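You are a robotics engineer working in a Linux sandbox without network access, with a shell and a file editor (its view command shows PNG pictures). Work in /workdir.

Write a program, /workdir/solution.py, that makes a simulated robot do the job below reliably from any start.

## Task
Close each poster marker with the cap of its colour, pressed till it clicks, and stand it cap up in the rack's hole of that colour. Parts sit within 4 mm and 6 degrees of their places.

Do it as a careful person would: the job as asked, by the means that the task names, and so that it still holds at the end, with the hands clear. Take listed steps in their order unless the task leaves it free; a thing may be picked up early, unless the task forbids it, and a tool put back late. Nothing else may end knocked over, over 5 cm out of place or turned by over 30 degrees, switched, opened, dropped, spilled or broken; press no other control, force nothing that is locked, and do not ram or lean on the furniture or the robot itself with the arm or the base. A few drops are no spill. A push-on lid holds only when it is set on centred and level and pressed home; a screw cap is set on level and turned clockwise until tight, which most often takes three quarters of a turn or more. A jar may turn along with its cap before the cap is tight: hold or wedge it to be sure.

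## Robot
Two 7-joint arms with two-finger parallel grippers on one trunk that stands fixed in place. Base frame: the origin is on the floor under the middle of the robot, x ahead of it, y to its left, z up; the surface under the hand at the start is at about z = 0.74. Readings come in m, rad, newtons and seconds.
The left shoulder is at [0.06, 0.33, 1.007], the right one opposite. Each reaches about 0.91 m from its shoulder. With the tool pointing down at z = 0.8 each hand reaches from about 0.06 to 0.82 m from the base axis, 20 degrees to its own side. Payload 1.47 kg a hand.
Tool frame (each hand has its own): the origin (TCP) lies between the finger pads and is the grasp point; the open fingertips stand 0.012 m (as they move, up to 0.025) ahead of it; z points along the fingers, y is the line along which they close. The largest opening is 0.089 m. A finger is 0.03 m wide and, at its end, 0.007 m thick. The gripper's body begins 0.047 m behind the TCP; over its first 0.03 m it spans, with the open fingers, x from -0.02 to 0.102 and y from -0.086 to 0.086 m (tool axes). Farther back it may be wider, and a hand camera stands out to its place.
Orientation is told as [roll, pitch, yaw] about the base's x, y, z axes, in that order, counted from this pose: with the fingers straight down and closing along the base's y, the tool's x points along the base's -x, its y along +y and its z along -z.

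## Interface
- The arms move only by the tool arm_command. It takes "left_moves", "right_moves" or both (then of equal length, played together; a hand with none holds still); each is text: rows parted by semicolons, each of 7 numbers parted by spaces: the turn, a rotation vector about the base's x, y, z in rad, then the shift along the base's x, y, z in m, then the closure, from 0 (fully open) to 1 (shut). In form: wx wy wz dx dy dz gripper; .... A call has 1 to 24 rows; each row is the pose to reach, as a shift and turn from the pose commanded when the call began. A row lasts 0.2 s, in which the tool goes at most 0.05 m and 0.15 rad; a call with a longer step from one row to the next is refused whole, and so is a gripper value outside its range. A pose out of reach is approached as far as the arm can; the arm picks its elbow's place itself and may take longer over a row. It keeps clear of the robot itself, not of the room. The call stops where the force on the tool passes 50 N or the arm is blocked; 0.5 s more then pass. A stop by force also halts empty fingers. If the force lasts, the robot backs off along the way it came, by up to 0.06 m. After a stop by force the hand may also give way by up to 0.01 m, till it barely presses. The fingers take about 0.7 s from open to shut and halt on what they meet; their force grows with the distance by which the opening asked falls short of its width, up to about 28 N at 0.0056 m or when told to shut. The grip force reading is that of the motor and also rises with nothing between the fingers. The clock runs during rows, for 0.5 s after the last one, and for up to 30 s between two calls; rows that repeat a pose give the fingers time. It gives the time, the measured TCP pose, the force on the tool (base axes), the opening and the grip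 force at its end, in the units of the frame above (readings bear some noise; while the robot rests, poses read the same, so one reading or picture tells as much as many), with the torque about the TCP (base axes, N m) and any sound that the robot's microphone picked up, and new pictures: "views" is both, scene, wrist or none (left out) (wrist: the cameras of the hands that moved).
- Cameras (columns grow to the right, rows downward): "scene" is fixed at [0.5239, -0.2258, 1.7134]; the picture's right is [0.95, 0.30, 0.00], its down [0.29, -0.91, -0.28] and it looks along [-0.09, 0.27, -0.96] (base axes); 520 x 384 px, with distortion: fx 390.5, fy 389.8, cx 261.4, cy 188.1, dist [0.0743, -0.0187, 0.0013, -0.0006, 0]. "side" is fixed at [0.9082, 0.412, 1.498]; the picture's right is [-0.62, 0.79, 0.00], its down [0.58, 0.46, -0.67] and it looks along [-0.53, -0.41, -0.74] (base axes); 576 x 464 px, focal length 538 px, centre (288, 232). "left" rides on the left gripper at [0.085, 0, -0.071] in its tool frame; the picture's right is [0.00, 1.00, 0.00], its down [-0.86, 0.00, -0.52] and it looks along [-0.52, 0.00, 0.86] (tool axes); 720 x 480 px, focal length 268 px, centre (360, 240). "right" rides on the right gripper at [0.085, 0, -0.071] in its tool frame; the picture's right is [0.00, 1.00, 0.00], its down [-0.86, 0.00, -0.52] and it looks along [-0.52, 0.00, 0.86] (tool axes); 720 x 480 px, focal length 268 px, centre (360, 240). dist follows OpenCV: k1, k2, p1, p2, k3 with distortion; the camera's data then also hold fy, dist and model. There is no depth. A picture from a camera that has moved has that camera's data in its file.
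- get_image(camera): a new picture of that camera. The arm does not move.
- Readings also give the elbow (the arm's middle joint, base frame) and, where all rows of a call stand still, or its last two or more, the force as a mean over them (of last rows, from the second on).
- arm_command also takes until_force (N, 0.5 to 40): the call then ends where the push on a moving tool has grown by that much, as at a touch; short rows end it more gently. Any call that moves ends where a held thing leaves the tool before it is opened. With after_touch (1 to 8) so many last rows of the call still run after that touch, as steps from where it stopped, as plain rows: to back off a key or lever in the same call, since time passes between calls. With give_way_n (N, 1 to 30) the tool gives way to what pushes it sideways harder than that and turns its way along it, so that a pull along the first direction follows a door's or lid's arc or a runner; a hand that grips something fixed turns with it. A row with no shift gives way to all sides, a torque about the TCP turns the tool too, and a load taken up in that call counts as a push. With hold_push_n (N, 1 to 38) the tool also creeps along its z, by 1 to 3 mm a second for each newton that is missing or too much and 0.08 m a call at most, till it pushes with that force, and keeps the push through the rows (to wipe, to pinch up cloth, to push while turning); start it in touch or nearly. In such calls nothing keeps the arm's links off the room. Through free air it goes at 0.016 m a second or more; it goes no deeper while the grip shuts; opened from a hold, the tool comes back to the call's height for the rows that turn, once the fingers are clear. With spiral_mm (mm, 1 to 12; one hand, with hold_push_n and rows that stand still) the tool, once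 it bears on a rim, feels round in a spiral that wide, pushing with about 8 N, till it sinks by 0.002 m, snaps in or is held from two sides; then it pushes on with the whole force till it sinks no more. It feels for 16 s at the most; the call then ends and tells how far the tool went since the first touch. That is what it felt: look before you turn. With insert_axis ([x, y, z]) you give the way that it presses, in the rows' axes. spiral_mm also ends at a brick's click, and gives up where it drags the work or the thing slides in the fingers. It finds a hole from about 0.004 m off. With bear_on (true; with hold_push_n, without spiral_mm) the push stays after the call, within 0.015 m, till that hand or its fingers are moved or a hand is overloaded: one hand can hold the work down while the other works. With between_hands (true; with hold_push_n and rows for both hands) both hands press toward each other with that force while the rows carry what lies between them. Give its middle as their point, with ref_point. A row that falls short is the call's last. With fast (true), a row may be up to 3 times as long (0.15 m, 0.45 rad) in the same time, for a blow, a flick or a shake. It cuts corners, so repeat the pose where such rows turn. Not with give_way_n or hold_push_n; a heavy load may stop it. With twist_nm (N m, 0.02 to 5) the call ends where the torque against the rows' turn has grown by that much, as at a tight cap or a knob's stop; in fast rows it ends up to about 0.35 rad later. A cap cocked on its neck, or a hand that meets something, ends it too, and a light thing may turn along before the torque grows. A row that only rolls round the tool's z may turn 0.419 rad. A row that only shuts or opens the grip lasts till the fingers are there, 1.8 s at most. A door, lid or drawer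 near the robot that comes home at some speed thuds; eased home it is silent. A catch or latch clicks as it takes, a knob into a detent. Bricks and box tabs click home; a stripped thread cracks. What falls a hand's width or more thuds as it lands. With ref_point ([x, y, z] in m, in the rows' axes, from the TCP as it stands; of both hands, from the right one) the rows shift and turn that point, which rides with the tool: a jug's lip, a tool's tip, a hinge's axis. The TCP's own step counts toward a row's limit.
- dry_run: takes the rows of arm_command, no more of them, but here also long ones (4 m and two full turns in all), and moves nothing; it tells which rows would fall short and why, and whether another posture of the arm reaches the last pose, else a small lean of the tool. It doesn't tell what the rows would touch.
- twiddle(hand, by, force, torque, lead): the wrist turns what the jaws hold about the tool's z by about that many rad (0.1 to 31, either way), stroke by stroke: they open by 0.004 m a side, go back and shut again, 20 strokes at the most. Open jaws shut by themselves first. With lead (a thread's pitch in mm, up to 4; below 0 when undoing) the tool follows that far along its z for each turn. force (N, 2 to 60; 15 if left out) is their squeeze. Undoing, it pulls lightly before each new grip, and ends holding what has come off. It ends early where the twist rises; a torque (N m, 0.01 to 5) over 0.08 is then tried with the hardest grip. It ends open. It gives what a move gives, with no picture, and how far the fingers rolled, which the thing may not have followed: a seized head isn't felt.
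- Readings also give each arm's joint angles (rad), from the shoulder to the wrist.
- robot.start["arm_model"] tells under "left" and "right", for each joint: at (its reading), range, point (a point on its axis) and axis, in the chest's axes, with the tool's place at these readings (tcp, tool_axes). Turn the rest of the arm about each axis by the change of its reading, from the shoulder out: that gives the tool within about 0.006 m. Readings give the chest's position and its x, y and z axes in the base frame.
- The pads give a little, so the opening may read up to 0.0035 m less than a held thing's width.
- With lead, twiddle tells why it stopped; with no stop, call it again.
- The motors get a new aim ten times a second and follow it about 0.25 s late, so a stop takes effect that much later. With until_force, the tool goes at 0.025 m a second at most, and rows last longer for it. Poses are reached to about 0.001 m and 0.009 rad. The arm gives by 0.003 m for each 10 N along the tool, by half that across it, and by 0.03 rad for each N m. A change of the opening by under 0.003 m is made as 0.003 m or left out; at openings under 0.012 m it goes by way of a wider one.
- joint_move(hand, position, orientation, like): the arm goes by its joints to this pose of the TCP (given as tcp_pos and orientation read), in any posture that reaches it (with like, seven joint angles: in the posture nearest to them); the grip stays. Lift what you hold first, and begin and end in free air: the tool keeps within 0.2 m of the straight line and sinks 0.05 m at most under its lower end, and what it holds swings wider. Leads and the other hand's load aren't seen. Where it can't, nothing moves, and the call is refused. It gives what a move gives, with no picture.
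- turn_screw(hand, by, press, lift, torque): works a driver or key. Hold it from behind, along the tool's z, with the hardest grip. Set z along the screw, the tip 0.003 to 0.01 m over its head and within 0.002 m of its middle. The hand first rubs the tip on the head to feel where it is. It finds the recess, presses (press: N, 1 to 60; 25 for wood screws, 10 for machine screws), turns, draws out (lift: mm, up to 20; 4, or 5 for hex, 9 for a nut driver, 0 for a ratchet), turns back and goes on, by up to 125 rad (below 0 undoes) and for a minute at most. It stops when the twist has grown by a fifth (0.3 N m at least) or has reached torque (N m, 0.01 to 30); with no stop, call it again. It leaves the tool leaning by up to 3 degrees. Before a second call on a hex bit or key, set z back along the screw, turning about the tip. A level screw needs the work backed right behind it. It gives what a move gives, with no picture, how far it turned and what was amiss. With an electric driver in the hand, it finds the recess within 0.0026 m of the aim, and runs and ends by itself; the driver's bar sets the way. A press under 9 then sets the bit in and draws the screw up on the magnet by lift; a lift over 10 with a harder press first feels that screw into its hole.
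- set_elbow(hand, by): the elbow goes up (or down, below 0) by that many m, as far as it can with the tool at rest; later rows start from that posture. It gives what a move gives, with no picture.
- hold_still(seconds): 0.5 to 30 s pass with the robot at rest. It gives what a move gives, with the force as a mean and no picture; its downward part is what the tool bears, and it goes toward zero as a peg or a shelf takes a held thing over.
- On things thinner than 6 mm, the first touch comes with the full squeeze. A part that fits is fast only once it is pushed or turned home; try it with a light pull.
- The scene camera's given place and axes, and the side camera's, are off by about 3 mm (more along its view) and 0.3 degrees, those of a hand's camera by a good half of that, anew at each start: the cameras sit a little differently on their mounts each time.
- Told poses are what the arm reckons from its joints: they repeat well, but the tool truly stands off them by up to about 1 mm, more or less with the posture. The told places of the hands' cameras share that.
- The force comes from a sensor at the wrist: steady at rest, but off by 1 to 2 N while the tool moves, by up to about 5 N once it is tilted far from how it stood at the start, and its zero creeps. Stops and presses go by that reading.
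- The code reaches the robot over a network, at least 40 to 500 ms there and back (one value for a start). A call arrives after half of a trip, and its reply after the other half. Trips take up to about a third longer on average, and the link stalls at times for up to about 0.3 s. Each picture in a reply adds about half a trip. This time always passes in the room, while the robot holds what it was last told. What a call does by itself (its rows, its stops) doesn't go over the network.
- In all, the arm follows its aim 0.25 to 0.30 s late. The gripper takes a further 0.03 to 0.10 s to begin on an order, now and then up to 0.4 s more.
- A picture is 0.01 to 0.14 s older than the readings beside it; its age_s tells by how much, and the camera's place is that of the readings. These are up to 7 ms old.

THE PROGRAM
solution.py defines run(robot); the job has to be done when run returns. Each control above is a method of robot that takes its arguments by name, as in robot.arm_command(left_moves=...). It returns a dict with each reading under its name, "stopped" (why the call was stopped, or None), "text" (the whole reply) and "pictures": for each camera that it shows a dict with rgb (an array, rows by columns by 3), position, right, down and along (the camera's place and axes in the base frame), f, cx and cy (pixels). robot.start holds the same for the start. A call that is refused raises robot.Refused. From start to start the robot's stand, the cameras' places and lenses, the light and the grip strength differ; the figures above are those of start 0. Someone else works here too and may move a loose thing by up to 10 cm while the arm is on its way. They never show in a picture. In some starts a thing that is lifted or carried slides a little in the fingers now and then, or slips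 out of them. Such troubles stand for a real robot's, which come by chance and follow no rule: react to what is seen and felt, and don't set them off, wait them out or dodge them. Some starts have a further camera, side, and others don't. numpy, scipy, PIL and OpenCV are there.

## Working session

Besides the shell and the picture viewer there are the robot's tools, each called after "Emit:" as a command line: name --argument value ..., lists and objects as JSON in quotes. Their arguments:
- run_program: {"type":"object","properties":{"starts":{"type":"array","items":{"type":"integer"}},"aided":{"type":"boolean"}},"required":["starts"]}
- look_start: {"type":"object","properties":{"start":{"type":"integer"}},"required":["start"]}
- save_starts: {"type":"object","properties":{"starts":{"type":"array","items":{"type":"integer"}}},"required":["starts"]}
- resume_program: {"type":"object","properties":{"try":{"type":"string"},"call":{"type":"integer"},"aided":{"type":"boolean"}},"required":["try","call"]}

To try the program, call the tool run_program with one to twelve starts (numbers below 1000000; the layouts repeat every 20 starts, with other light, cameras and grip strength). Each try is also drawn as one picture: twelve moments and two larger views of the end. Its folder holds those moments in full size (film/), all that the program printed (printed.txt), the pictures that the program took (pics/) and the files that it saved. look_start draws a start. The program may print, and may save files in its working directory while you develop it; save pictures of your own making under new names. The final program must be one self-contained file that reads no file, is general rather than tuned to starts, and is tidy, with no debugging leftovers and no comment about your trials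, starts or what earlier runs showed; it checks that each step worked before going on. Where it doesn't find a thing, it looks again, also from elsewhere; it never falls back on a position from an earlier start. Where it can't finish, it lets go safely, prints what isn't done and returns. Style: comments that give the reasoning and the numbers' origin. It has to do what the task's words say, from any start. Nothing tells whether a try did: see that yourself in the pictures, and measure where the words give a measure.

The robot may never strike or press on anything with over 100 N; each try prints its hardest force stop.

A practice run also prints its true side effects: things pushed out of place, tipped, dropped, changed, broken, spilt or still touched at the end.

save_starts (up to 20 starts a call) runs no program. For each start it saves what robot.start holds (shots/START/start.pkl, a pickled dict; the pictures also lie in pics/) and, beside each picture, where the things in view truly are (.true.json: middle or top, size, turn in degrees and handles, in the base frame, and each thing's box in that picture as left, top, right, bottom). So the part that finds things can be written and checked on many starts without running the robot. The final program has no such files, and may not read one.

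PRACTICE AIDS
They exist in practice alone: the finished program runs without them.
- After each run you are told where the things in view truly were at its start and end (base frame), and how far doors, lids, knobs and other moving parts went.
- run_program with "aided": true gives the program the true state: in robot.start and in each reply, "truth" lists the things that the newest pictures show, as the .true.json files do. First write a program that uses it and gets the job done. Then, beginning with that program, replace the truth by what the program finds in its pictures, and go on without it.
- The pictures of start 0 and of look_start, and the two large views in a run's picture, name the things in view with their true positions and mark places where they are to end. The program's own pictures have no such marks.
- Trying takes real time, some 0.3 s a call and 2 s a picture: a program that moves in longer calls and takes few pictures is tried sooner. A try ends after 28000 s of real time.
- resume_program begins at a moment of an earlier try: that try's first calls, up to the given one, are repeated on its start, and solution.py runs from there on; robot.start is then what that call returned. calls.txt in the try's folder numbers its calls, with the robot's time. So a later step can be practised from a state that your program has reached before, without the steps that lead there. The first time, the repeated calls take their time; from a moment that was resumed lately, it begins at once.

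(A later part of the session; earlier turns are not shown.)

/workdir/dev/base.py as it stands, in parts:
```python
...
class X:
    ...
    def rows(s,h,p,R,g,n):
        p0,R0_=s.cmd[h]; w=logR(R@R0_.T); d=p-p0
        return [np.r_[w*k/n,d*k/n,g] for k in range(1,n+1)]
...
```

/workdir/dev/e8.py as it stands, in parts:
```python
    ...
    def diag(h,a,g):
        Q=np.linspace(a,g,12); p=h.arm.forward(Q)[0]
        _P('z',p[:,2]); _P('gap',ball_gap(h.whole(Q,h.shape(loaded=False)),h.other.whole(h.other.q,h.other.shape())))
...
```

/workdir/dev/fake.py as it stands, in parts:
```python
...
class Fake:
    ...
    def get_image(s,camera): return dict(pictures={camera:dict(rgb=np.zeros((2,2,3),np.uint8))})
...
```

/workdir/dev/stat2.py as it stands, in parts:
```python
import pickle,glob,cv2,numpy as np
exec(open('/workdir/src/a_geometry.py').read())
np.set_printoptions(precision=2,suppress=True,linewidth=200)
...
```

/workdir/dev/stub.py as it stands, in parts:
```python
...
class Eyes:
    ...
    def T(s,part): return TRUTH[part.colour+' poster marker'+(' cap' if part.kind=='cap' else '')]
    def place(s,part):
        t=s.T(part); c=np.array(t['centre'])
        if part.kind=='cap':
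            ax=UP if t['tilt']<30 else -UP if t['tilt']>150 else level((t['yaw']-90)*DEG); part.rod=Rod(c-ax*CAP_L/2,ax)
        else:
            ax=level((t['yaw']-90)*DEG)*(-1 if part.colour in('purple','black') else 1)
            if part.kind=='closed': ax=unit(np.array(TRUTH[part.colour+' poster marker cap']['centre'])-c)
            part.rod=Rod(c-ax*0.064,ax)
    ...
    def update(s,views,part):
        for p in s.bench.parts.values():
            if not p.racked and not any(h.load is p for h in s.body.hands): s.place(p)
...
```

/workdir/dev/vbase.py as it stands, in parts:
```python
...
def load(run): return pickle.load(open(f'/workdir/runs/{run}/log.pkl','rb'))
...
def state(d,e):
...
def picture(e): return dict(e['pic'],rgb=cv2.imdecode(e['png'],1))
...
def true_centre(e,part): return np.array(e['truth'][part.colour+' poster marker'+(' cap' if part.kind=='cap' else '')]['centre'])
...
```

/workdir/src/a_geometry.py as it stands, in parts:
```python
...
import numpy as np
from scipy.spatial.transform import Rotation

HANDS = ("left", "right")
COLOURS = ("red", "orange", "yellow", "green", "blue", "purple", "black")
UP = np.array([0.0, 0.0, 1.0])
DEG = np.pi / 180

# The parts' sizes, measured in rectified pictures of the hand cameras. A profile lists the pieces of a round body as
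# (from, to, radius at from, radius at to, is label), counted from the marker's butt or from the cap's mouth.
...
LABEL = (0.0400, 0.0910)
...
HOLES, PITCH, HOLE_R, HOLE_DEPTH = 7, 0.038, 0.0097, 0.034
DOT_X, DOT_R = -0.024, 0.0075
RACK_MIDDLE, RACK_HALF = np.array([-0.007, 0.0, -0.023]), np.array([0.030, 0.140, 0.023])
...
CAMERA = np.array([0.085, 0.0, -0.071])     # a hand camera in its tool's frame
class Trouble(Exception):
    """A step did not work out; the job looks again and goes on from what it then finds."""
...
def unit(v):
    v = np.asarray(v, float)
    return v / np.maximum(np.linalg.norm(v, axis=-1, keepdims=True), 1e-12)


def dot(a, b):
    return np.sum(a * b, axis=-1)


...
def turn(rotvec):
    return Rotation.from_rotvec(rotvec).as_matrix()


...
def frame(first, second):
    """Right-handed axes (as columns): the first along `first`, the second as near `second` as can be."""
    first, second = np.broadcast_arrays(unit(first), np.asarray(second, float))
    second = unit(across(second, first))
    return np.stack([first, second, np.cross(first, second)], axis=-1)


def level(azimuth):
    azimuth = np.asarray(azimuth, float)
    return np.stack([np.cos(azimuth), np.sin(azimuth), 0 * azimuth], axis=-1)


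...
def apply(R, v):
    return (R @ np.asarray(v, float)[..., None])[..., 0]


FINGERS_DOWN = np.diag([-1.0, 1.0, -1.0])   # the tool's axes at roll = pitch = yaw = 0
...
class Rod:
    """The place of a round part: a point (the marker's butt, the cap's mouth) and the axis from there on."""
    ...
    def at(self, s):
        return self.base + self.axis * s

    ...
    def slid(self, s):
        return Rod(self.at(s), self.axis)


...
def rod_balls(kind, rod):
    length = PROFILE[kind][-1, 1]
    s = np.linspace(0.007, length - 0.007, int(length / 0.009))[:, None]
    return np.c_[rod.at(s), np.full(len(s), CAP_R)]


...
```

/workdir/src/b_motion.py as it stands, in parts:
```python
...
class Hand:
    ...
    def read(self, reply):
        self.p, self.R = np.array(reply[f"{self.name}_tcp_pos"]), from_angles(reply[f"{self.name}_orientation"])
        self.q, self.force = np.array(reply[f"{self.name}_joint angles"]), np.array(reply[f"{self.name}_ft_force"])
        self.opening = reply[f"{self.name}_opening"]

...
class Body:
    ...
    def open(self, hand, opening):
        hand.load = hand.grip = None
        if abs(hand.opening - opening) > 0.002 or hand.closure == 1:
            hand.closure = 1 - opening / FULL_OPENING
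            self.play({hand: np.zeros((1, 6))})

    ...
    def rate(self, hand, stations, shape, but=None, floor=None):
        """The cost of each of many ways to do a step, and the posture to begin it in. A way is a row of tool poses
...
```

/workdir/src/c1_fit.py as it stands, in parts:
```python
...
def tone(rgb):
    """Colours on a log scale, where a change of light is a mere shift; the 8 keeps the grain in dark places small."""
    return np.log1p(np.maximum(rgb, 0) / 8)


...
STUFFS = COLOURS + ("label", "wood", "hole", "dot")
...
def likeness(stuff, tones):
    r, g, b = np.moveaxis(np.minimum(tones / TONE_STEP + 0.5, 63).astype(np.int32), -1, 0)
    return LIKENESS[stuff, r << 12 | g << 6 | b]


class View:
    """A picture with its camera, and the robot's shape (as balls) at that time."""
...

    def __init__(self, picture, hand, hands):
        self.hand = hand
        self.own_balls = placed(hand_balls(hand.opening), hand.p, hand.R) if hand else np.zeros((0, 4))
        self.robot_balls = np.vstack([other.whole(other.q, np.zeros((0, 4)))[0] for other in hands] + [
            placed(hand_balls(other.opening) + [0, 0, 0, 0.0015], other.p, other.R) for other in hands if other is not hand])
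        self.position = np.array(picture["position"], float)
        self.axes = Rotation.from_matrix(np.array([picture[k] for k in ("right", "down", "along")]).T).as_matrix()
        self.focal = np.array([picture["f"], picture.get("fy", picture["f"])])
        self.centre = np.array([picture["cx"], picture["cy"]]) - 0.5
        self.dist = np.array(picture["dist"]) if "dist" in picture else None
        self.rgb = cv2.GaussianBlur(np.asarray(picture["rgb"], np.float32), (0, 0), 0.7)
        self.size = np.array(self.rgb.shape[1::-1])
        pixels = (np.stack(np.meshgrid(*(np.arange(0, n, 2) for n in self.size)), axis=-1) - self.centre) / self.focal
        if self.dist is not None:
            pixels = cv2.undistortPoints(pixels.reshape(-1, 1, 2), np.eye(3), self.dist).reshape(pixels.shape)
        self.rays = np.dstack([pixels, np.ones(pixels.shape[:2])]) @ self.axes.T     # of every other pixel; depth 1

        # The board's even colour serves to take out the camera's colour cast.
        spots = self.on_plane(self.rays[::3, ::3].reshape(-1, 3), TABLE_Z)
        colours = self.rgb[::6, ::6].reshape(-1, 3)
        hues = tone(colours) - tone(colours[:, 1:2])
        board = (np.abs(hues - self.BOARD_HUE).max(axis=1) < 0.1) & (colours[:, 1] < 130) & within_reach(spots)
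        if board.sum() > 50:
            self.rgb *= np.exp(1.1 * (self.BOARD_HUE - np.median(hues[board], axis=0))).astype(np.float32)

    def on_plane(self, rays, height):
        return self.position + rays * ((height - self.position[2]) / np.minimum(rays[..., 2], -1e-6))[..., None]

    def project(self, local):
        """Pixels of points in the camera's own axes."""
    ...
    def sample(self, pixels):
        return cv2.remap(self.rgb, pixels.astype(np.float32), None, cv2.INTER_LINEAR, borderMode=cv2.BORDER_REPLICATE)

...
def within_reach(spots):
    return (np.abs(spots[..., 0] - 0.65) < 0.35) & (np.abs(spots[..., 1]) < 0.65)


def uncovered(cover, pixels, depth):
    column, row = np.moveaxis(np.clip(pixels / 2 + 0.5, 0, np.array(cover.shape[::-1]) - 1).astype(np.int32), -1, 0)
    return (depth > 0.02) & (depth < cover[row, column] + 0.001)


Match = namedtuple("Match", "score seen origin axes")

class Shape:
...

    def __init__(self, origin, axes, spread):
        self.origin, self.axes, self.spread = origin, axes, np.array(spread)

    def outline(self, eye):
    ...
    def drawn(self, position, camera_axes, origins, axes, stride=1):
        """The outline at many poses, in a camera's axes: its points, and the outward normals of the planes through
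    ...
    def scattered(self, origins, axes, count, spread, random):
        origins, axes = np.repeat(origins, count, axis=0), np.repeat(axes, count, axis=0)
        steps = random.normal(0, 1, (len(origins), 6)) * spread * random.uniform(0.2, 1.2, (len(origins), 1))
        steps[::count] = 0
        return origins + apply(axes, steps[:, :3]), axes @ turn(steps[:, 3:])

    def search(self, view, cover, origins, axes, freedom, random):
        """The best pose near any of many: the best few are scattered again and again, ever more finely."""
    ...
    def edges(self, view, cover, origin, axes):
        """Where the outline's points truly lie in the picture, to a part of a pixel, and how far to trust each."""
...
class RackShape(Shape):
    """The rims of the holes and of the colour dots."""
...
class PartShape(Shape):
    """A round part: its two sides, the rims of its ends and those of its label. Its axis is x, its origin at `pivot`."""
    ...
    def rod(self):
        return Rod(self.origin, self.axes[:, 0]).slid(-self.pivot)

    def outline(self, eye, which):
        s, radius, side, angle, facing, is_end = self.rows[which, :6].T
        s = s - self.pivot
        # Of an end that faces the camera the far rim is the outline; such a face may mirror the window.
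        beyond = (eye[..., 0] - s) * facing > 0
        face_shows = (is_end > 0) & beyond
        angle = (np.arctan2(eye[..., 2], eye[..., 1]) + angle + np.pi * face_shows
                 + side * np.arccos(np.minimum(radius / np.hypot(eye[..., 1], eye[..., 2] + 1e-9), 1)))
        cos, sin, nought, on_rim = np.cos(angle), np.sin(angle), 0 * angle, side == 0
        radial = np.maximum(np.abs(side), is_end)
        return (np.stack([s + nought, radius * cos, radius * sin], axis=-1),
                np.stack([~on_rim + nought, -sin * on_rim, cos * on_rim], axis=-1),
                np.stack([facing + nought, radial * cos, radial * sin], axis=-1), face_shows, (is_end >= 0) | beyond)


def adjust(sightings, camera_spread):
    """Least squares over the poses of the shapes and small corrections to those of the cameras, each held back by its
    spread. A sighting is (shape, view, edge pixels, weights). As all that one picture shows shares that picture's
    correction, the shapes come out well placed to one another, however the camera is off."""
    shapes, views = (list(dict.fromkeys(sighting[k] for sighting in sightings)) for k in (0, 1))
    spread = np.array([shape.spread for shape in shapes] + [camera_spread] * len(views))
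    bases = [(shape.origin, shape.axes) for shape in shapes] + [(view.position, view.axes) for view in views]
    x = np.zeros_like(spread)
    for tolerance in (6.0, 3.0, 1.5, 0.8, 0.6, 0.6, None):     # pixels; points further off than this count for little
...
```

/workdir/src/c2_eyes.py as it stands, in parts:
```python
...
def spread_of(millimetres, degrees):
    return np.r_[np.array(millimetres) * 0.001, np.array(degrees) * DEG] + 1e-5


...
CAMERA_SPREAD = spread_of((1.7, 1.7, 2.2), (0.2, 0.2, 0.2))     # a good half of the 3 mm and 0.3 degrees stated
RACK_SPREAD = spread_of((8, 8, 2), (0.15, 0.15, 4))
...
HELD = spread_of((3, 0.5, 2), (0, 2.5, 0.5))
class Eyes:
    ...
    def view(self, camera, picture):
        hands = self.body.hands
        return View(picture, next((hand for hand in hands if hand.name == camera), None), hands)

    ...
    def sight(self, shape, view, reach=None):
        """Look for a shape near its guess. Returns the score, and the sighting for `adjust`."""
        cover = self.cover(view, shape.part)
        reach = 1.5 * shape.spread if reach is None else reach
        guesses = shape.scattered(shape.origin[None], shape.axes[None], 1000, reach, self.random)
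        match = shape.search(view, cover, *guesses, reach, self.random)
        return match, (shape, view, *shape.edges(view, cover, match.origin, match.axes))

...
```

```bash
cd /workdir && cat > dev/t_cam.py <<'E'
exec(open('/workdir/dev/vbase.py').read())
for run in sys.argv[1:]:
    d=load(run); L=d['log']
    for cam in HANDS:
      for i,e in enumerate(L):
        if not(e['tag'].endswith('stand') and e['camera']==cam and cam in e['held']): continue
        body,bench=state(d,e); eyes=Eyes(body,bench); v=eyes.view(e['camera'],picture(e)); H=v.hand; col=H.load.colour
        tm=true_centre(e,H.load); tc=np.array(e['truth'][col+' poster marker cap']['centre'])
        if H.rod.base[2]-bench.rack[0][2]>.012: continue
        sh=RackShape(*bench.rack,RACK_SPREAD); m,s=eyes.sight(sh,v)
        if m.seen<.3: continue
        sh.spread=spread_of((.01,.01,.01),(0,0,0)); x=adjust([s],CAMERA_SPREAD*3)[0]
        pos=v.position+v.axes@x[:3]; A=v.axes@turn(x[3:])
        ax=unit(unit(tc-tm)+3*H.rod.axis); rod=Rod((tm+tc)/2-ax*(.064+.0285),ax)
        ps=PartShape(H.load,rod,.12,H.R[:,1],HELD); ps.lenience=.35; v0=v.position,v.axes; v.position,v.axes=pos,A
        m,s=eyes.sight(ps,v,HELD*.7)
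        P,N=(a[0] for a in ps.drawn(pos,A,ps.origin[None],ps.axes[None])[:2]); err=dot(s[2]-v.project(P),unit(N[:,:2]))
        out=[]
        for key in sorted({(r[0],r[5]) for r in ps.rows if r[2]==0}):
            k=(ps.rows[:,0]==key[0])&(ps.rows[:,5]==key[1])&(ps.rows[:,2]==0)&(s[3]>.3); out.append(np.median((err*np.sign(N[:,1]))[k]) if k.sum()>2 else np.nan)
        print(run[-1],i,cam[0],col[:4],'cam mm',x[:3]*1e3,'deg',np.degrees(x[3:]),'rims px down',np.array(out),'told-true',H.R.T@(H.rod.at(.1)-rod.at(.1))*1e3)
E
python3 dev/t_cam.py 010_start1 012_start3 012_start5 2>&1 | cut -c1-190
```

```text
1 11 l red cam mm [0.36 1.   3.92] deg [-0.44  0.04 -0.03] rims px down [ 1.49  1.35 -0.17 -6.88 -9.02] told-true [-0.39  0.82  0.04]
1 12 l red cam mm [0.56 0.85 4.03] deg [-0.48  0.   -0.03] rims px down [ 2.51  2.39  0.6  -3.47   nan] told-true [-0.62 -0.68 -0.06]
1 13 l red cam mm [0.53 0.9  4.02] deg [-0.44  0.01 -0.05] rims px down [ 1.33  1.29 -0.2  -7.33 -9.65] told-true [ 0.08 -0.22  0.04]
1 39 l yell cam mm [0.55 0.83 4.65] deg [-0.43 -0.03 -0.08] rims px down [ 2.3   1.58 -0.57 -1.72 -4.6 ] told-true [ 0.98 -0.07  0.92]
1 40 l yell cam mm [0.32 0.94 4.45] deg [-0.4   0.02 -0.05] rims px down [ 2.68  1.75 -0.37 -1.29 -4.22] told-true [-0.48  0.6  -0.64]
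1 41 l yell cam mm [0.45 0.76 4.55] deg [-0.44 -0.01 -0.07] rims px down [ 2.19  1.73 -0.06 -1.06 -4.21] told-true [ 0.16 -0.53 -0.19]
1 42 l yell cam mm [0.52 1.09 4.51] deg [-0.39 -0.02 -0.06] rims px down [ 1.68  1.14 -0.65 -1.54 -4.65] told-true [-0.06  0.92 -0.06]
1 24 r oran cam mm [-0.8  -2.02  0.95] deg [-0.21 -0.09  0.04] rims px down [   nan   2.31  -0.78  -9.98 -11.37] told-true [-0.66 -0.51  0.12]
1 25 r oran cam mm [-0.68 -1.68  0.84] deg [-0.18 -0.11  0.06] rims px down [ 4.72  2.96 -0.13 -1.74 -1.86] told-true [-0.9  -0.51  0.36]
1 26 r oran cam mm [-0.65 -1.81  0.78] deg [-0.21 -0.1   0.06] rims px down [  4.3    2.76  -0.25  -9.56 -11.09] told-true [-0.89 -0.55  0.12]
1 27 r oran cam mm [-0.74 -1.8   0.93] deg [-0.22 -0.08  0.06] rims px down [  4.38   2.98   0.2     nan -10.39] told-true [-0.96 -0.42 -0.41]
1 28 r oran cam mm [-0.85 -1.61  0.63] deg [-0.22 -0.03  0.07] rims px down [ 4.52  3.    0.52 -8.53 -9.57] told-true [-1.04  0.26  0.48]
1 29 r oran cam mm [-0.78 -1.69  1.12] deg [-0.21 -0.1   0.05] rims px down [4.32 3.34 0.87 0.2   nan] told-true [-1.16 -0.03 -0.11]
1 30 r oran cam mm [-0.64 -1.84  0.9 ] deg [-0.24 -0.11  0.04] rims px down [  4.06   2.5   -0.42    nan -11.02] told-true [-0.47  0.07  0.89]
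1 70 r blue cam mm [-0.56 -1.29  1.22] deg [-0.11 -0.15  0.1 ] rims px down [ 1.25  1.28  0.01 -0.34   nan] told-true [0.71 0.82 0.64]
1 90 r blac cam mm [-1.03 -1.32 -1.18] deg [ 0.1  -0.24  0.07] rims px down [0.29 0.6  0.5  2.79  nan] told-true [-0.15  0.1   0.63]
3 24 l purp cam mm [ 1.42  2.27 -0.96] deg [-0.33  0.04  0.09] rims px down [-0.06 -0.34 -1.96 -0.71   nan] told-true [ 0.25 -0.49 -0.96]
3 25 l purp cam mm [ 1.36  2.   -1.02] deg [-0.32  0.06  0.1 ] rims px down [  0.18   0.04  -1.76    nan -10.9 ] told-true [-0.71 -0.04  0.55]
3 48 l yell cam mm [ 1.15  2.35 -0.91] deg [-0.24  0.08  0.09] rims px down [  0.22  -0.18  -1.37    nan -10.62] told-true [0.2  0.4  0.68]
3 66 l red cam mm [ 1.16  2.1  -1.06] deg [-0.23  0.04  0.03] rims px down [ 2.91  1.61 -2.04 -3.45   nan] told-true [-0.91  0.13  0.9 ]
3 13 r blue cam mm [-0.38 -1.59  2.42] deg [-0.24 -0.23  0.03] rims px down [-0.61 -0.64 -1.94 -1.27   nan] told-true [0.14 0.1  0.13]
3 34 r gree cam mm [-0.9  -1.35  2.66] deg [-0.2  -0.08  0.05] rims px down [ -0.47  -1.04  -1.97    nan -10.64] told-true [-0.93 -0.43 -0.56]
3 35 r gree cam mm [-0.72 -1.17  2.82] deg [-0.15 -0.13  0.02] rims px down [ -0.52  -1.04  -1.99    nan -11.33] told-true [ 0.04  0.14 -0.13]
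3 57 r oran cam mm [-0.88 -1.55  2.35] deg [-0.19 -0.13 -0.03] rims px down [-0.06 -0.64 -1.83 -0.81 -4.  ] told-true [-0.34 -0.23 -0.58]
5 22 l purp cam mm [-0.54  0.59 -1.6 ] deg [-0.19  0.05  0.13] rims px down [ 0.   -0.06 -0.95 -0.21 -1.77] told-true [-0.52  0.03 -0.74]
5 23 l purp cam mm [-0.77  0.48 -1.57] deg [-0.21  0.06  0.13] rims px down [-0.68 -0.82 -1.79 -1.15 -2.52] told-true [-0.24  0.17 -0.53]
5 24 l purp cam mm [-0.71  0.26 -1.62] deg [-0.18  0.    0.12] rims px down [-1.02 -1.11 -2.04 -1.39   nan] told-true [ 0.13  0.58 -0.6 ]
5 47 l yell cam mm [-0.72  0.38 -0.9 ] deg [-0.16  0.07  0.1 ] rims px down [-0.91 -0.79 -1.11 -0.38   nan] told-true [ 0.5  -0.31  0.6 ]
5 67 l red cam mm [-0.95  1.46 -1.62] deg [0.13 0.05 0.  ] rims px down [-0.18  0.54  0.89   nan -0.37] told-true [ 0.16 -0.07  0.1 ]
5 11 r blue cam mm [ 0.64 -1.49  2.06] deg [-0.2  -0.08 -0.05] rims px down [-0.73 -0.47 -1.28 -0.1  -1.4 ] told-true [0.62 0.35 0.25]
5 35 r gree cam mm [ 0.07 -1.19  2.37] deg [-0.16 -0.   -0.04] rims px down [-0.47 -0.73 -1.73 -0.97 -2.44] told-true [-0.7  -1.31  0.6 ]
5 58 r oran cam mm [ 0.86 -0.99  1.73] deg [-0.13  0.03 -0.11] rims px down [ 0.37  0.01 -0.81 -7.99 -9.63] told-true [-0.4  -0.39 -0.59]
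5 78 r blac cam mm [ 0.15 -0.87  2.57] deg [0.1  0.04 0.03] rims px down [-1.25 -1.06 -1.45   nan -4.16] told-true [ 0.46 -0.87  0.5 ]
5 79 r blac cam mm [ 0.22 -0.9   2.04] deg [ 0.05  0.04 -0.03] rims px down [-1.09 -0.38 -0.31   nan -2.06] told-true [-0.09  0.77 -0.89]
```

```bash
cd /workdir && python3 - <<'E'
s=open('src/c1_fit.py').read()
# far rim of a held part's top is not used
s=s.replace("face_shows, (is_end >= 0) | beyond)","face_shows,\n                np.where(is_end < 0, beyond, ~(face_shows & (facing > 0) & (self.lenience > 0))))")
s=s.replace('''    def __init__(self, picture, hand, hands):
        self.hand = hand
''','''    def __init__(self, camera, picture, hands):
        self.camera = camera
        self.hand = hand = next((hand for hand in hands if hand.name == camera), None)
''')
s=s.replace('''    def on_plane(self''','''    def correct(self, step):
        """Shift and turn the camera in its own axes."""
        axes = self.axes @ turn(step[3:])
        self.position, self.rays, self.axes = self.position + self.axes @ step[:3], self.rays @ self.axes @ axes.T, axes

    def on_plane(self''')
a=s.index("def adjust(")
s=s[:a]+'''def adjust(sightings, calibrate=False):
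    """Least squares over the poses of the shapes and small corrections to those of the cameras, each held back by its
    spread. A sighting is (shape, view, edge pixels, weights). As all that one picture shows shares that picture's
    correction, the shapes come out well placed to one another. With calibrate, each camera's seat on its mount is an
    unknown too, shared by all its pictures; the corrections to these seats are returned."""
    shapes, views = (list(dict.fromkeys(sighting[k] for sighting in sightings)) for k in (0, 1))
    cameras = list(dict.fromkeys(view.camera for view in views))
    spread = np.array([shape.spread for shape in shapes] + [PICTURE_SPREAD] * len(views)
                      + [MOUNT_SPREAD * (1 if name in HANDS else 2) * (1 if calibrate else 0.01) for name in cameras])
    x = np.zeros_like(spread)

    def moved(origin, axes, step):
        return origin + axes @ step[:3], axes @ turn(step[3:])

    for tolerance in (12.0, 5.0, 2.0, 1.0, 0.6, 0.6):     # pixels; points further off than this count for little
        normal_matrix, gradient = np.diag(spread.ravel() ** -2.0), -(x / spread ** 2).ravel()
        for shape, view, pixels, weights in sightings:
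            i, j = shapes.index(shape), [len(shapes) + views.index(view), cameras.index(view.camera) - len(cameras)]
            origin, axes = moved(shape.origin, shape.axes, x[i])
            position, camera_axes = moved(view.position, view.axes, x[j].sum(axis=0))
            points, normals = (a[0] for a in shape.drawn(position, camera_axes, origin[None], axes[None])[:2])
            error = dot(pixels - view.project(points), unit(normals[:, :2]))
            slope = normals * (view.focal[0] / np.maximum(
                points[:, 2] * np.linalg.norm(normals[:, :2], axis=1), 0.005))[:, None]
            to_shape = camera_axes.T @ axes
            J = np.zeros((len(points), len(spread), 6))
            J[:, i] = np.c_[slope @ to_shape, np.cross(points - (origin - position) @ camera_axes, slope) @ to_shape]
            J[:, j] = -np.c_[slope, np.cross(points, slope)][:, None]
            # Neighbouring points err alike, so each is trusted only to a pixel.
            J, weights = J.reshape(len(points), -1), weights / (1 + (error / tolerance) ** 2)
            normal_matrix += J.T @ (J * weights[:, None])
            gradient += J.T @ (error * weights)
        x += np.linalg.solve(normal_matrix, gradient).reshape(x.shape)
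    for shape, step in zip(shapes, x):
        shape.origin, shape.axes = moved(shape.origin, shape.axes, step)
    return dict(zip(cameras, x[-len(cameras):]))
'''
s=s.replace('''Match = namedtuple(''','''def spread_of(millimetres, degrees):
    return np.r_[np.array(millimetres) * 0.001, np.array(degrees) * DEG] + 1e-5


# How far a guess may be off, along and about a thing's axes. Those of a part are its own axis, a direction that is
# level or the one in which the fingers close, and the third.
MOUNT_SPREAD = spread_of((1.7, 1.7, 2.7), (0.2, 0.2, 0.2))      # a hand camera's, as stated; a fixed one has twice that
PICTURE_SPREAD = spread_of((0.6, 0.6, 0.6), (0.08, 0.08, 0.08))     # the told poses are off by up to 1 mm
RACK_SPREAD = spread_of((8, 8, 1), (0.1, 0.1, 4))
UPRIGHT = spread_of((1, 8, 8), (0, 0.3, 0.3))
LYING = spread_of((8, 8, 1), (0, 0.3, 10))
LEANING = spread_of((10, 10, 10), (0, 10, 10))
HELD = spread_of((2, 0.4, 1.5), (0, 1.5, 0.5))
RACKED = spread_of((4, 0.7, 0.7), (0, 3, 3))        # the hole leaves the marker 3.4 mm of play over 34 mm

Match = namedtuple(''')
open('src/c1_fit.py','w').write(s)
E
cat > src/c2_eyes.py <<'E'


# ------------------------------------------------------------------------------------------------------ finding things

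# Ways to look at the bench, as (heading toward the arm's own side, lean of the fingers). They differ in both so that
# each error of a camera's mount shifts the rack another way in each picture, and can be told from the rack's place.
VANTAGES = ((0, 0), (-80, 30), (-170, -15), (70, 15))
SEEN_WELL = 0.35      # share of an outline that must be in sight for a verdict on it


def convincing(part, score):
    """Scores of true matches are about 0.8, and 0.55 for black, which stands out less from the board."""
    return score > (0.36 if part and part.colour == "black" else 0.5)


class Eyes:
    """Keeps the bench's records, and the hands' records of what they hold, true to the pictures."""

    def __init__(self, body, bench):
        self.body, self.bench, self.random = body, bench, body.random
        self.mounts = {}
        self.mirages = []     # (part, place) that a look from afar gave and a close one refuted

    def view(self, camera, picture):
        view = View(camera, picture, self.body.hands)
        view.correct(self.mounts.get(camera, np.zeros(6)))
        return view

    def look(self, hand=None):
        camera = hand.name if hand else "scene"
        return self.view(camera, self.body.robot.get_image(camera=camera)["pictures"][camera])

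    def look_at(self, hand, aim, heading, lean, distance=0.28):
        """Go and take a picture of a place; returns a list of that view, or an empty one if the arm can't get there."""
        heading, lean = (x.ravel() for x in np.meshgrid(heading + np.arange(-40, 41, 20), lean + np.arange(-20, 21, 10)))
        R = turn(UP * (hand.side * heading[:, None] * DEG)) @ turn(np.outer(lean * DEG, [0, -1, 0])) @ FINGERS_DOWN
        # The fingers leave the picture free from 11 degrees behind their direction to 41 degrees ahead of it.
        p = aim - apply(R, CAMERA + distance * np.array([-np.sin(15 * DEG), 0, np.cos(15 * DEG)]))
        cost, Q = self.body.rate(hand, [(p - 0.03 * UP, R), (p, R)], hand.shape())
        cost += 0.008 * np.abs(heading - heading.mean()) + 0.02 * np.abs(lean - lean.mean())
        if cost.min() > 4 or not self.body.try_travel(hand, Q[cost.argmin()]):
            return []
        return [self.look(hand)]

    def looks_around(self, middle):
        """Ever more pictures, from ever more sides, of the bench round a place."""
        yield [self.look()] + [self.look(hand) for hand in self.body.hands]
        for k, (heading, lean) in enumerate(VANTAGES):
            for hand in sorted(self.body.hands, key=lambda hand: hand.load is not None):
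                aim = middle + [(-0.03, 0.0, 0.15, -0.08)[k], hand.side * (0.16, 0.0, 0.1, 0.3)[k], 0]
                yield self.look_at(hand, aim, heading, lean, 0.33) + [self.look()]

    def cover(self, view, part):
        """What hides a part (or, with None, the rack) in a view."""
        rods = [(other, other.rod) for other in self.bench.parts.values() if other.rod]
        rods += [(hand.load, hand.rod) for hand in self.body.hands if hand.load]
        return view.cover([rod_balls(other.kind, rod) for other, rod in rods if other is not part],
                          part and self.bench.rack)

    def sight(self, shape, view, reach):
        """Look for a shape within reach of its guess. Returns the match, and the sighting for `adjust`."""
        cover = self.cover(view, shape.part)
        guesses = shape.scattered(shape.origin[None], shape.axes[None], 1000, reach, self.random)
        match = shape.search(view, cover, *guesses, reach, self.random)
        return match, (shape, view, *shape.edges(view, cover, match.origin, match.axes))

    def support(self, shape, views):
        """The score of a shape as it stands over all these views, and how much of it they show (1 for a full view)."""
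        evidence, seen = np.sum([np.mean(shape.evidence(view, self.cover(view, shape.part), shape.origin[None],
                                                        shape.axes[None], 0.003), axis=(1, 2)) for view in views], axis=0)
        return evidence / (seen + 0.05), seen

    def seeds(self, view, cover, stuff, height, count):
        """Random points at a height where the picture shows spots or strips of a stuff."""
        like = likeness(STUFFS.index(stuff), tone(view.rgb[::2, ::2]))
        spots = view.on_plane(view.rays, height)
        width = max(int(0.025 * view.focal[0] / max(view.position[2] - height, 0.05)), 3)
        weight = np.maximum(cv2.blur(like, (3, 3)) - cv2.blur(like, (width, width)) - 0.1, 0) ** 2
        weight = (weight * within_reach(spots) * ((spots - view.position) @ view.axes[:, 2] < cover)).ravel() + 1e-12
        return spots.reshape(-1, 3)[self.random.choice(len(weight), count, p=weight / weight.sum())]

    # ---- the rack

    def dot_colours(self, views, origin, axes):
        """How much each dot looks like each colour, summed over the views in which it shows."""
        total, share = np.zeros((HOLES, len(COLOURS))), np.full((HOLES, 1), 0.1)
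        spots = np.c_[np.full(HOLES, DOT_X), PITCH * (np.arange(HOLES) - HOLES // 2), np.zeros(HOLES)]
        spots = origin + (spots[:, None] + 0.003 * level(np.arange(6) * 60 * DEG)) @ axes.T
        for view in views:
            local = (spots - view.position) @ view.axes
            pixels = view.project(local)
            seen = uncovered(self.cover(view, None), pixels, local[..., 2])[..., None]
            tones = tone(view.sample(pixels))[:, :, None]
            total += np.mean(likeness(np.arange(len(COLOURS)), tones) * seen, axis=1)
            share += seen.mean(axis=1)
        return total / share

    def seek_rack(self, views, count=8000):
        """Search the whole bench for the rack. Tells whether all of it was found."""
        shape, freedom, best = RackShape(None, None), RACK_SPREAD * [1, 1, 0, 0, 0, 1], None
        for view in views:
            cover = self.cover(view, None)
            axes = turn(UP * self.random.uniform(-np.pi, np.pi, (count, 1)))
            origins = self.seeds(view, cover, "hole", self.bench.floor + 2 * RACK_HALF[2], count)
            origins -= axes[:, :, 1] * PITCH * self.random.integers(-3, 4, (count, 1))
            match = shape.search(view, cover, origins, axes, freedom, self.random)
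            # A match that is out by whole holes is nearly as good, so those are tried too.
            origins = match.origin + np.outer(np.arange(-4, 5) * PITCH, match.axes[:, 1])
            match = shape.search(view, cover, origins, np.tile(match.axes, (9, 1, 1)), freedom, self.random)
            if not best or match.score * match.seen > best.score * best.seen:
                best = match
        if not convincing(None, best.score) or best.seen < (0.5 if self.bench.order else 0.9):
            return False
        if self.bench.order:
            colours = self.dot_colours(views, best.origin, best.axes)
            if colours[np.arange(HOLES), [COLOURS.index(colour) for colour in self.bench.order]].sum() < 1.5:
                return False
        self.bench.set_rack(best.origin, best.axes)
        return True

    def find_rack(self, views):
        if not (self.seek_rack(views) or any(self.seek_rack(more) for more in self.looks_around(self.bench.middle))):
            raise Trouble("the rack can't be found")

    def check_rack(self, views):
        """See that the rack is where it was; if it is not, find it."""
        score, seen = self.support(RackShape(*self.bench.rack), views)
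        if seen > SEEN_WELL and score < 0.35:
            self.find_rack(views)

    def survey(self):
        """Find the rack, calibrate the cameras on it, read its colours and find the parts."""
        bench, sightings = self.bench, []
        views = [self.view(camera, picture) for camera, picture in self.body.robot.start["pictures"].items()]
        self.find_rack(views)
        views = [self.look()]
        for hand in self.body.hands:
            for heading, lean in VANTAGES:
                views += self.look_at(hand, bench.rack[0] + (0.5 if heading == 0 else 0.2) * (
                    bench.middle + [0, 0.25 * hand.side, 0] - bench.rack[0]), heading, lean)
        shape = RackShape(*bench.rack)
        shape.spread = spread_of((15, 15, 4), (0.3, 0.3, 4))
        for view in views:
            match, sighting = self.sight(shape, view, spread_of((8, 8, 5), (0.3, 0.3, 1.5)))
            if convincing(None, match.score) and match.seen > 0.6:
                sightings.append(sighting)
        if len(sightings) < 4:
            raise Trouble("the rack is not where it was first seen")
        change = adjust(sightings, calibrate=True)
        self.mounts.update({camera: self.mounts.get(camera, 0) + step for camera, step in change.items()})
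        for view in views:
            view.correct(change.get(view.camera, np.zeros(6)))
        bench.set_rack(shape.origin, shape.axes)
        bench.floor = shape.origin[2] - 2 * RACK_HALF[2]

        colours = self.dot_colours(views, *bench.rack)
        holes, order = linear_sum_assignment(-colours)
        if np.sort(colours[holes, order])[1] < 0.15:     # six sure ones settle the seventh
            raise Trouble("the rack's colours can't be read")
        bench.order = [COLOURS[k] for k in order]
        self.review([view for view in views if view.camera in change])

    # ---- parts on the bench

    def resting(self, part, rod):
        """The shape of a part that lies, stands or leans as this rod says."""
        rise = abs(rod.axis[2])
        spread = UPRIGHT if rise > 0.999 else LYING if rise < 0.03 else LEANING
        return PartShape(part, rod, part.length / 2, level(0.0) if rise > 0.999 else np.cross(UP, rod.axis), spread)

    def candidates(self, part, view, count=4000):
        """The best matches for a part in a view, one for each way in which it may rest."""
        cover, random, floor = self.cover(view, part), self.random, self.bench.floor
        ways = [(np.zeros(count), LYING * [1, 1, 0, 0, 0, 1])]
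        ways += [(np.full(count // 4, np.pi / 2), UPRIGHT * [0, 1, 1, 0, 0, 0])] if part.kind == "cap" else []
        for slope, freedom in ways:
            heading = random.uniform(0, 2 * np.pi, len(slope))
            axes = frame(level(heading) * np.cos(slope)[:, None] + UP * np.sin(slope)[:, None], level(heading + np.pi / 2))
            height = floor + np.mean(part.radius * np.cos(slope) + part.length / 2 * np.sin(slope))
            origins = self.seeds(view, cover, part.colour, height, len(slope))
            if part.kind != "cap":     # a seed is on the coloured piece at the butt, or on that at the other end
                s = random.uniform(LABEL[1] - part.length, LABEL[0], (len(slope), 1)) % part.length
                origins += axes[:, :, 0] * (part.length / 2 - s)
            shape = PartShape(part, Rod(origins[0], UP), part.length / 2, level(0.0), freedom)
            match = shape.search(view, cover, origins, axes, freedom, random)
            if part.kind != "cap":     # the label alone matches both ways round
                flipped = match.origin + match.axes[:, 0] * (sum(LABEL) - part.length), match.axes * [-1, -1, 1]
                other = shape.search(view, cover, flipped[0][None], flipped[1][None], freedom, random)
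                match = max(match, other, key=lambda match: match.score * match.seen)
            if convincing(part, match.score) and match.seen > SEEN_WELL:
                yield Rod(match.origin, match.axes[:, 0]).slid(-part.length / 2)

    def seek(self, part, views):
        """The place of a part that fits all these views best, or None. One picture alone can't always tell a standing
        cap from a lying one, nor a black one from a shadow."""
        best, best_score = None, 0
        for view in views:
            for rod in self.candidates(part, view):
                score, seen = self.support(self.resting(part, rod), views)
                middle = rod.at(part.length / 2)
                refuted = sum(other is part and np.linalg.norm(middle - place) < 0.015 for other, place in self.mirages)
                if convincing(part, score) and score > best_score and refuted < 2:
                    best, best_score = rod, score
            if best and convincing(part, best_score - 0.2) and len(views) > 2:
                break
        return best

    def loose_parts(self):
        """Markers come first, since a cap also fits a marker's coloured end unless that marker is known."""
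        held = [hand.load for hand in self.body.hands]
        return sorted((part for part in self.bench.parts.values() if part not in held and not part.racked),
                      key=lambda part: part.kind == "cap")

    def review(self, views, but=None):
        """Check each loose part that is in sight, and look for those that are gone or unknown."""
        parts = [part for part in self.loose_parts() if part is not but]
        for part in parts:
            if part.rod:
                score, seen = self.support(self.resting(part, part.rod), views)
                if seen > 0.6 and not convincing(part, score + 0.15):
                    part.rod = None
        for part in parts:
            part.rod = part.rod or self.seek(part, views)

    def find(self, parts):
        looks = self.looks_around(self.bench.middle)
        while missing := [part for part in parts if part.rod is None and part in self.loose_parts()]:
            views = next(looks, None)
            if views is None:
                raise Trouble(f"the {missing[0]} can't be found")
            self.review(views)
E
python3 - <<'E'
s=open('/workdir/src/c1_fit.py').read()
s=s.replace('''    def __init__(self, origin, axes, spread):
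        super().__init__(origin, axes, spread)
        hole,''','''    def __init__(self, origin, axes):
        super().__init__(origin, axes, RACK_SPREAD)
        hole,''')
open('/workdir/src/c1_fit.py','w').write(s)
s=open('/workdir/src/a_geometry.py').read()
s=s.replace("from scipy.spatial.transform","from scipy.optimize import linear_sum_assignment\nfrom scipy.spatial.transform")
open('/workdir/src/a_geometry.py','w').write(s)
E
```

```text
(no output)
```

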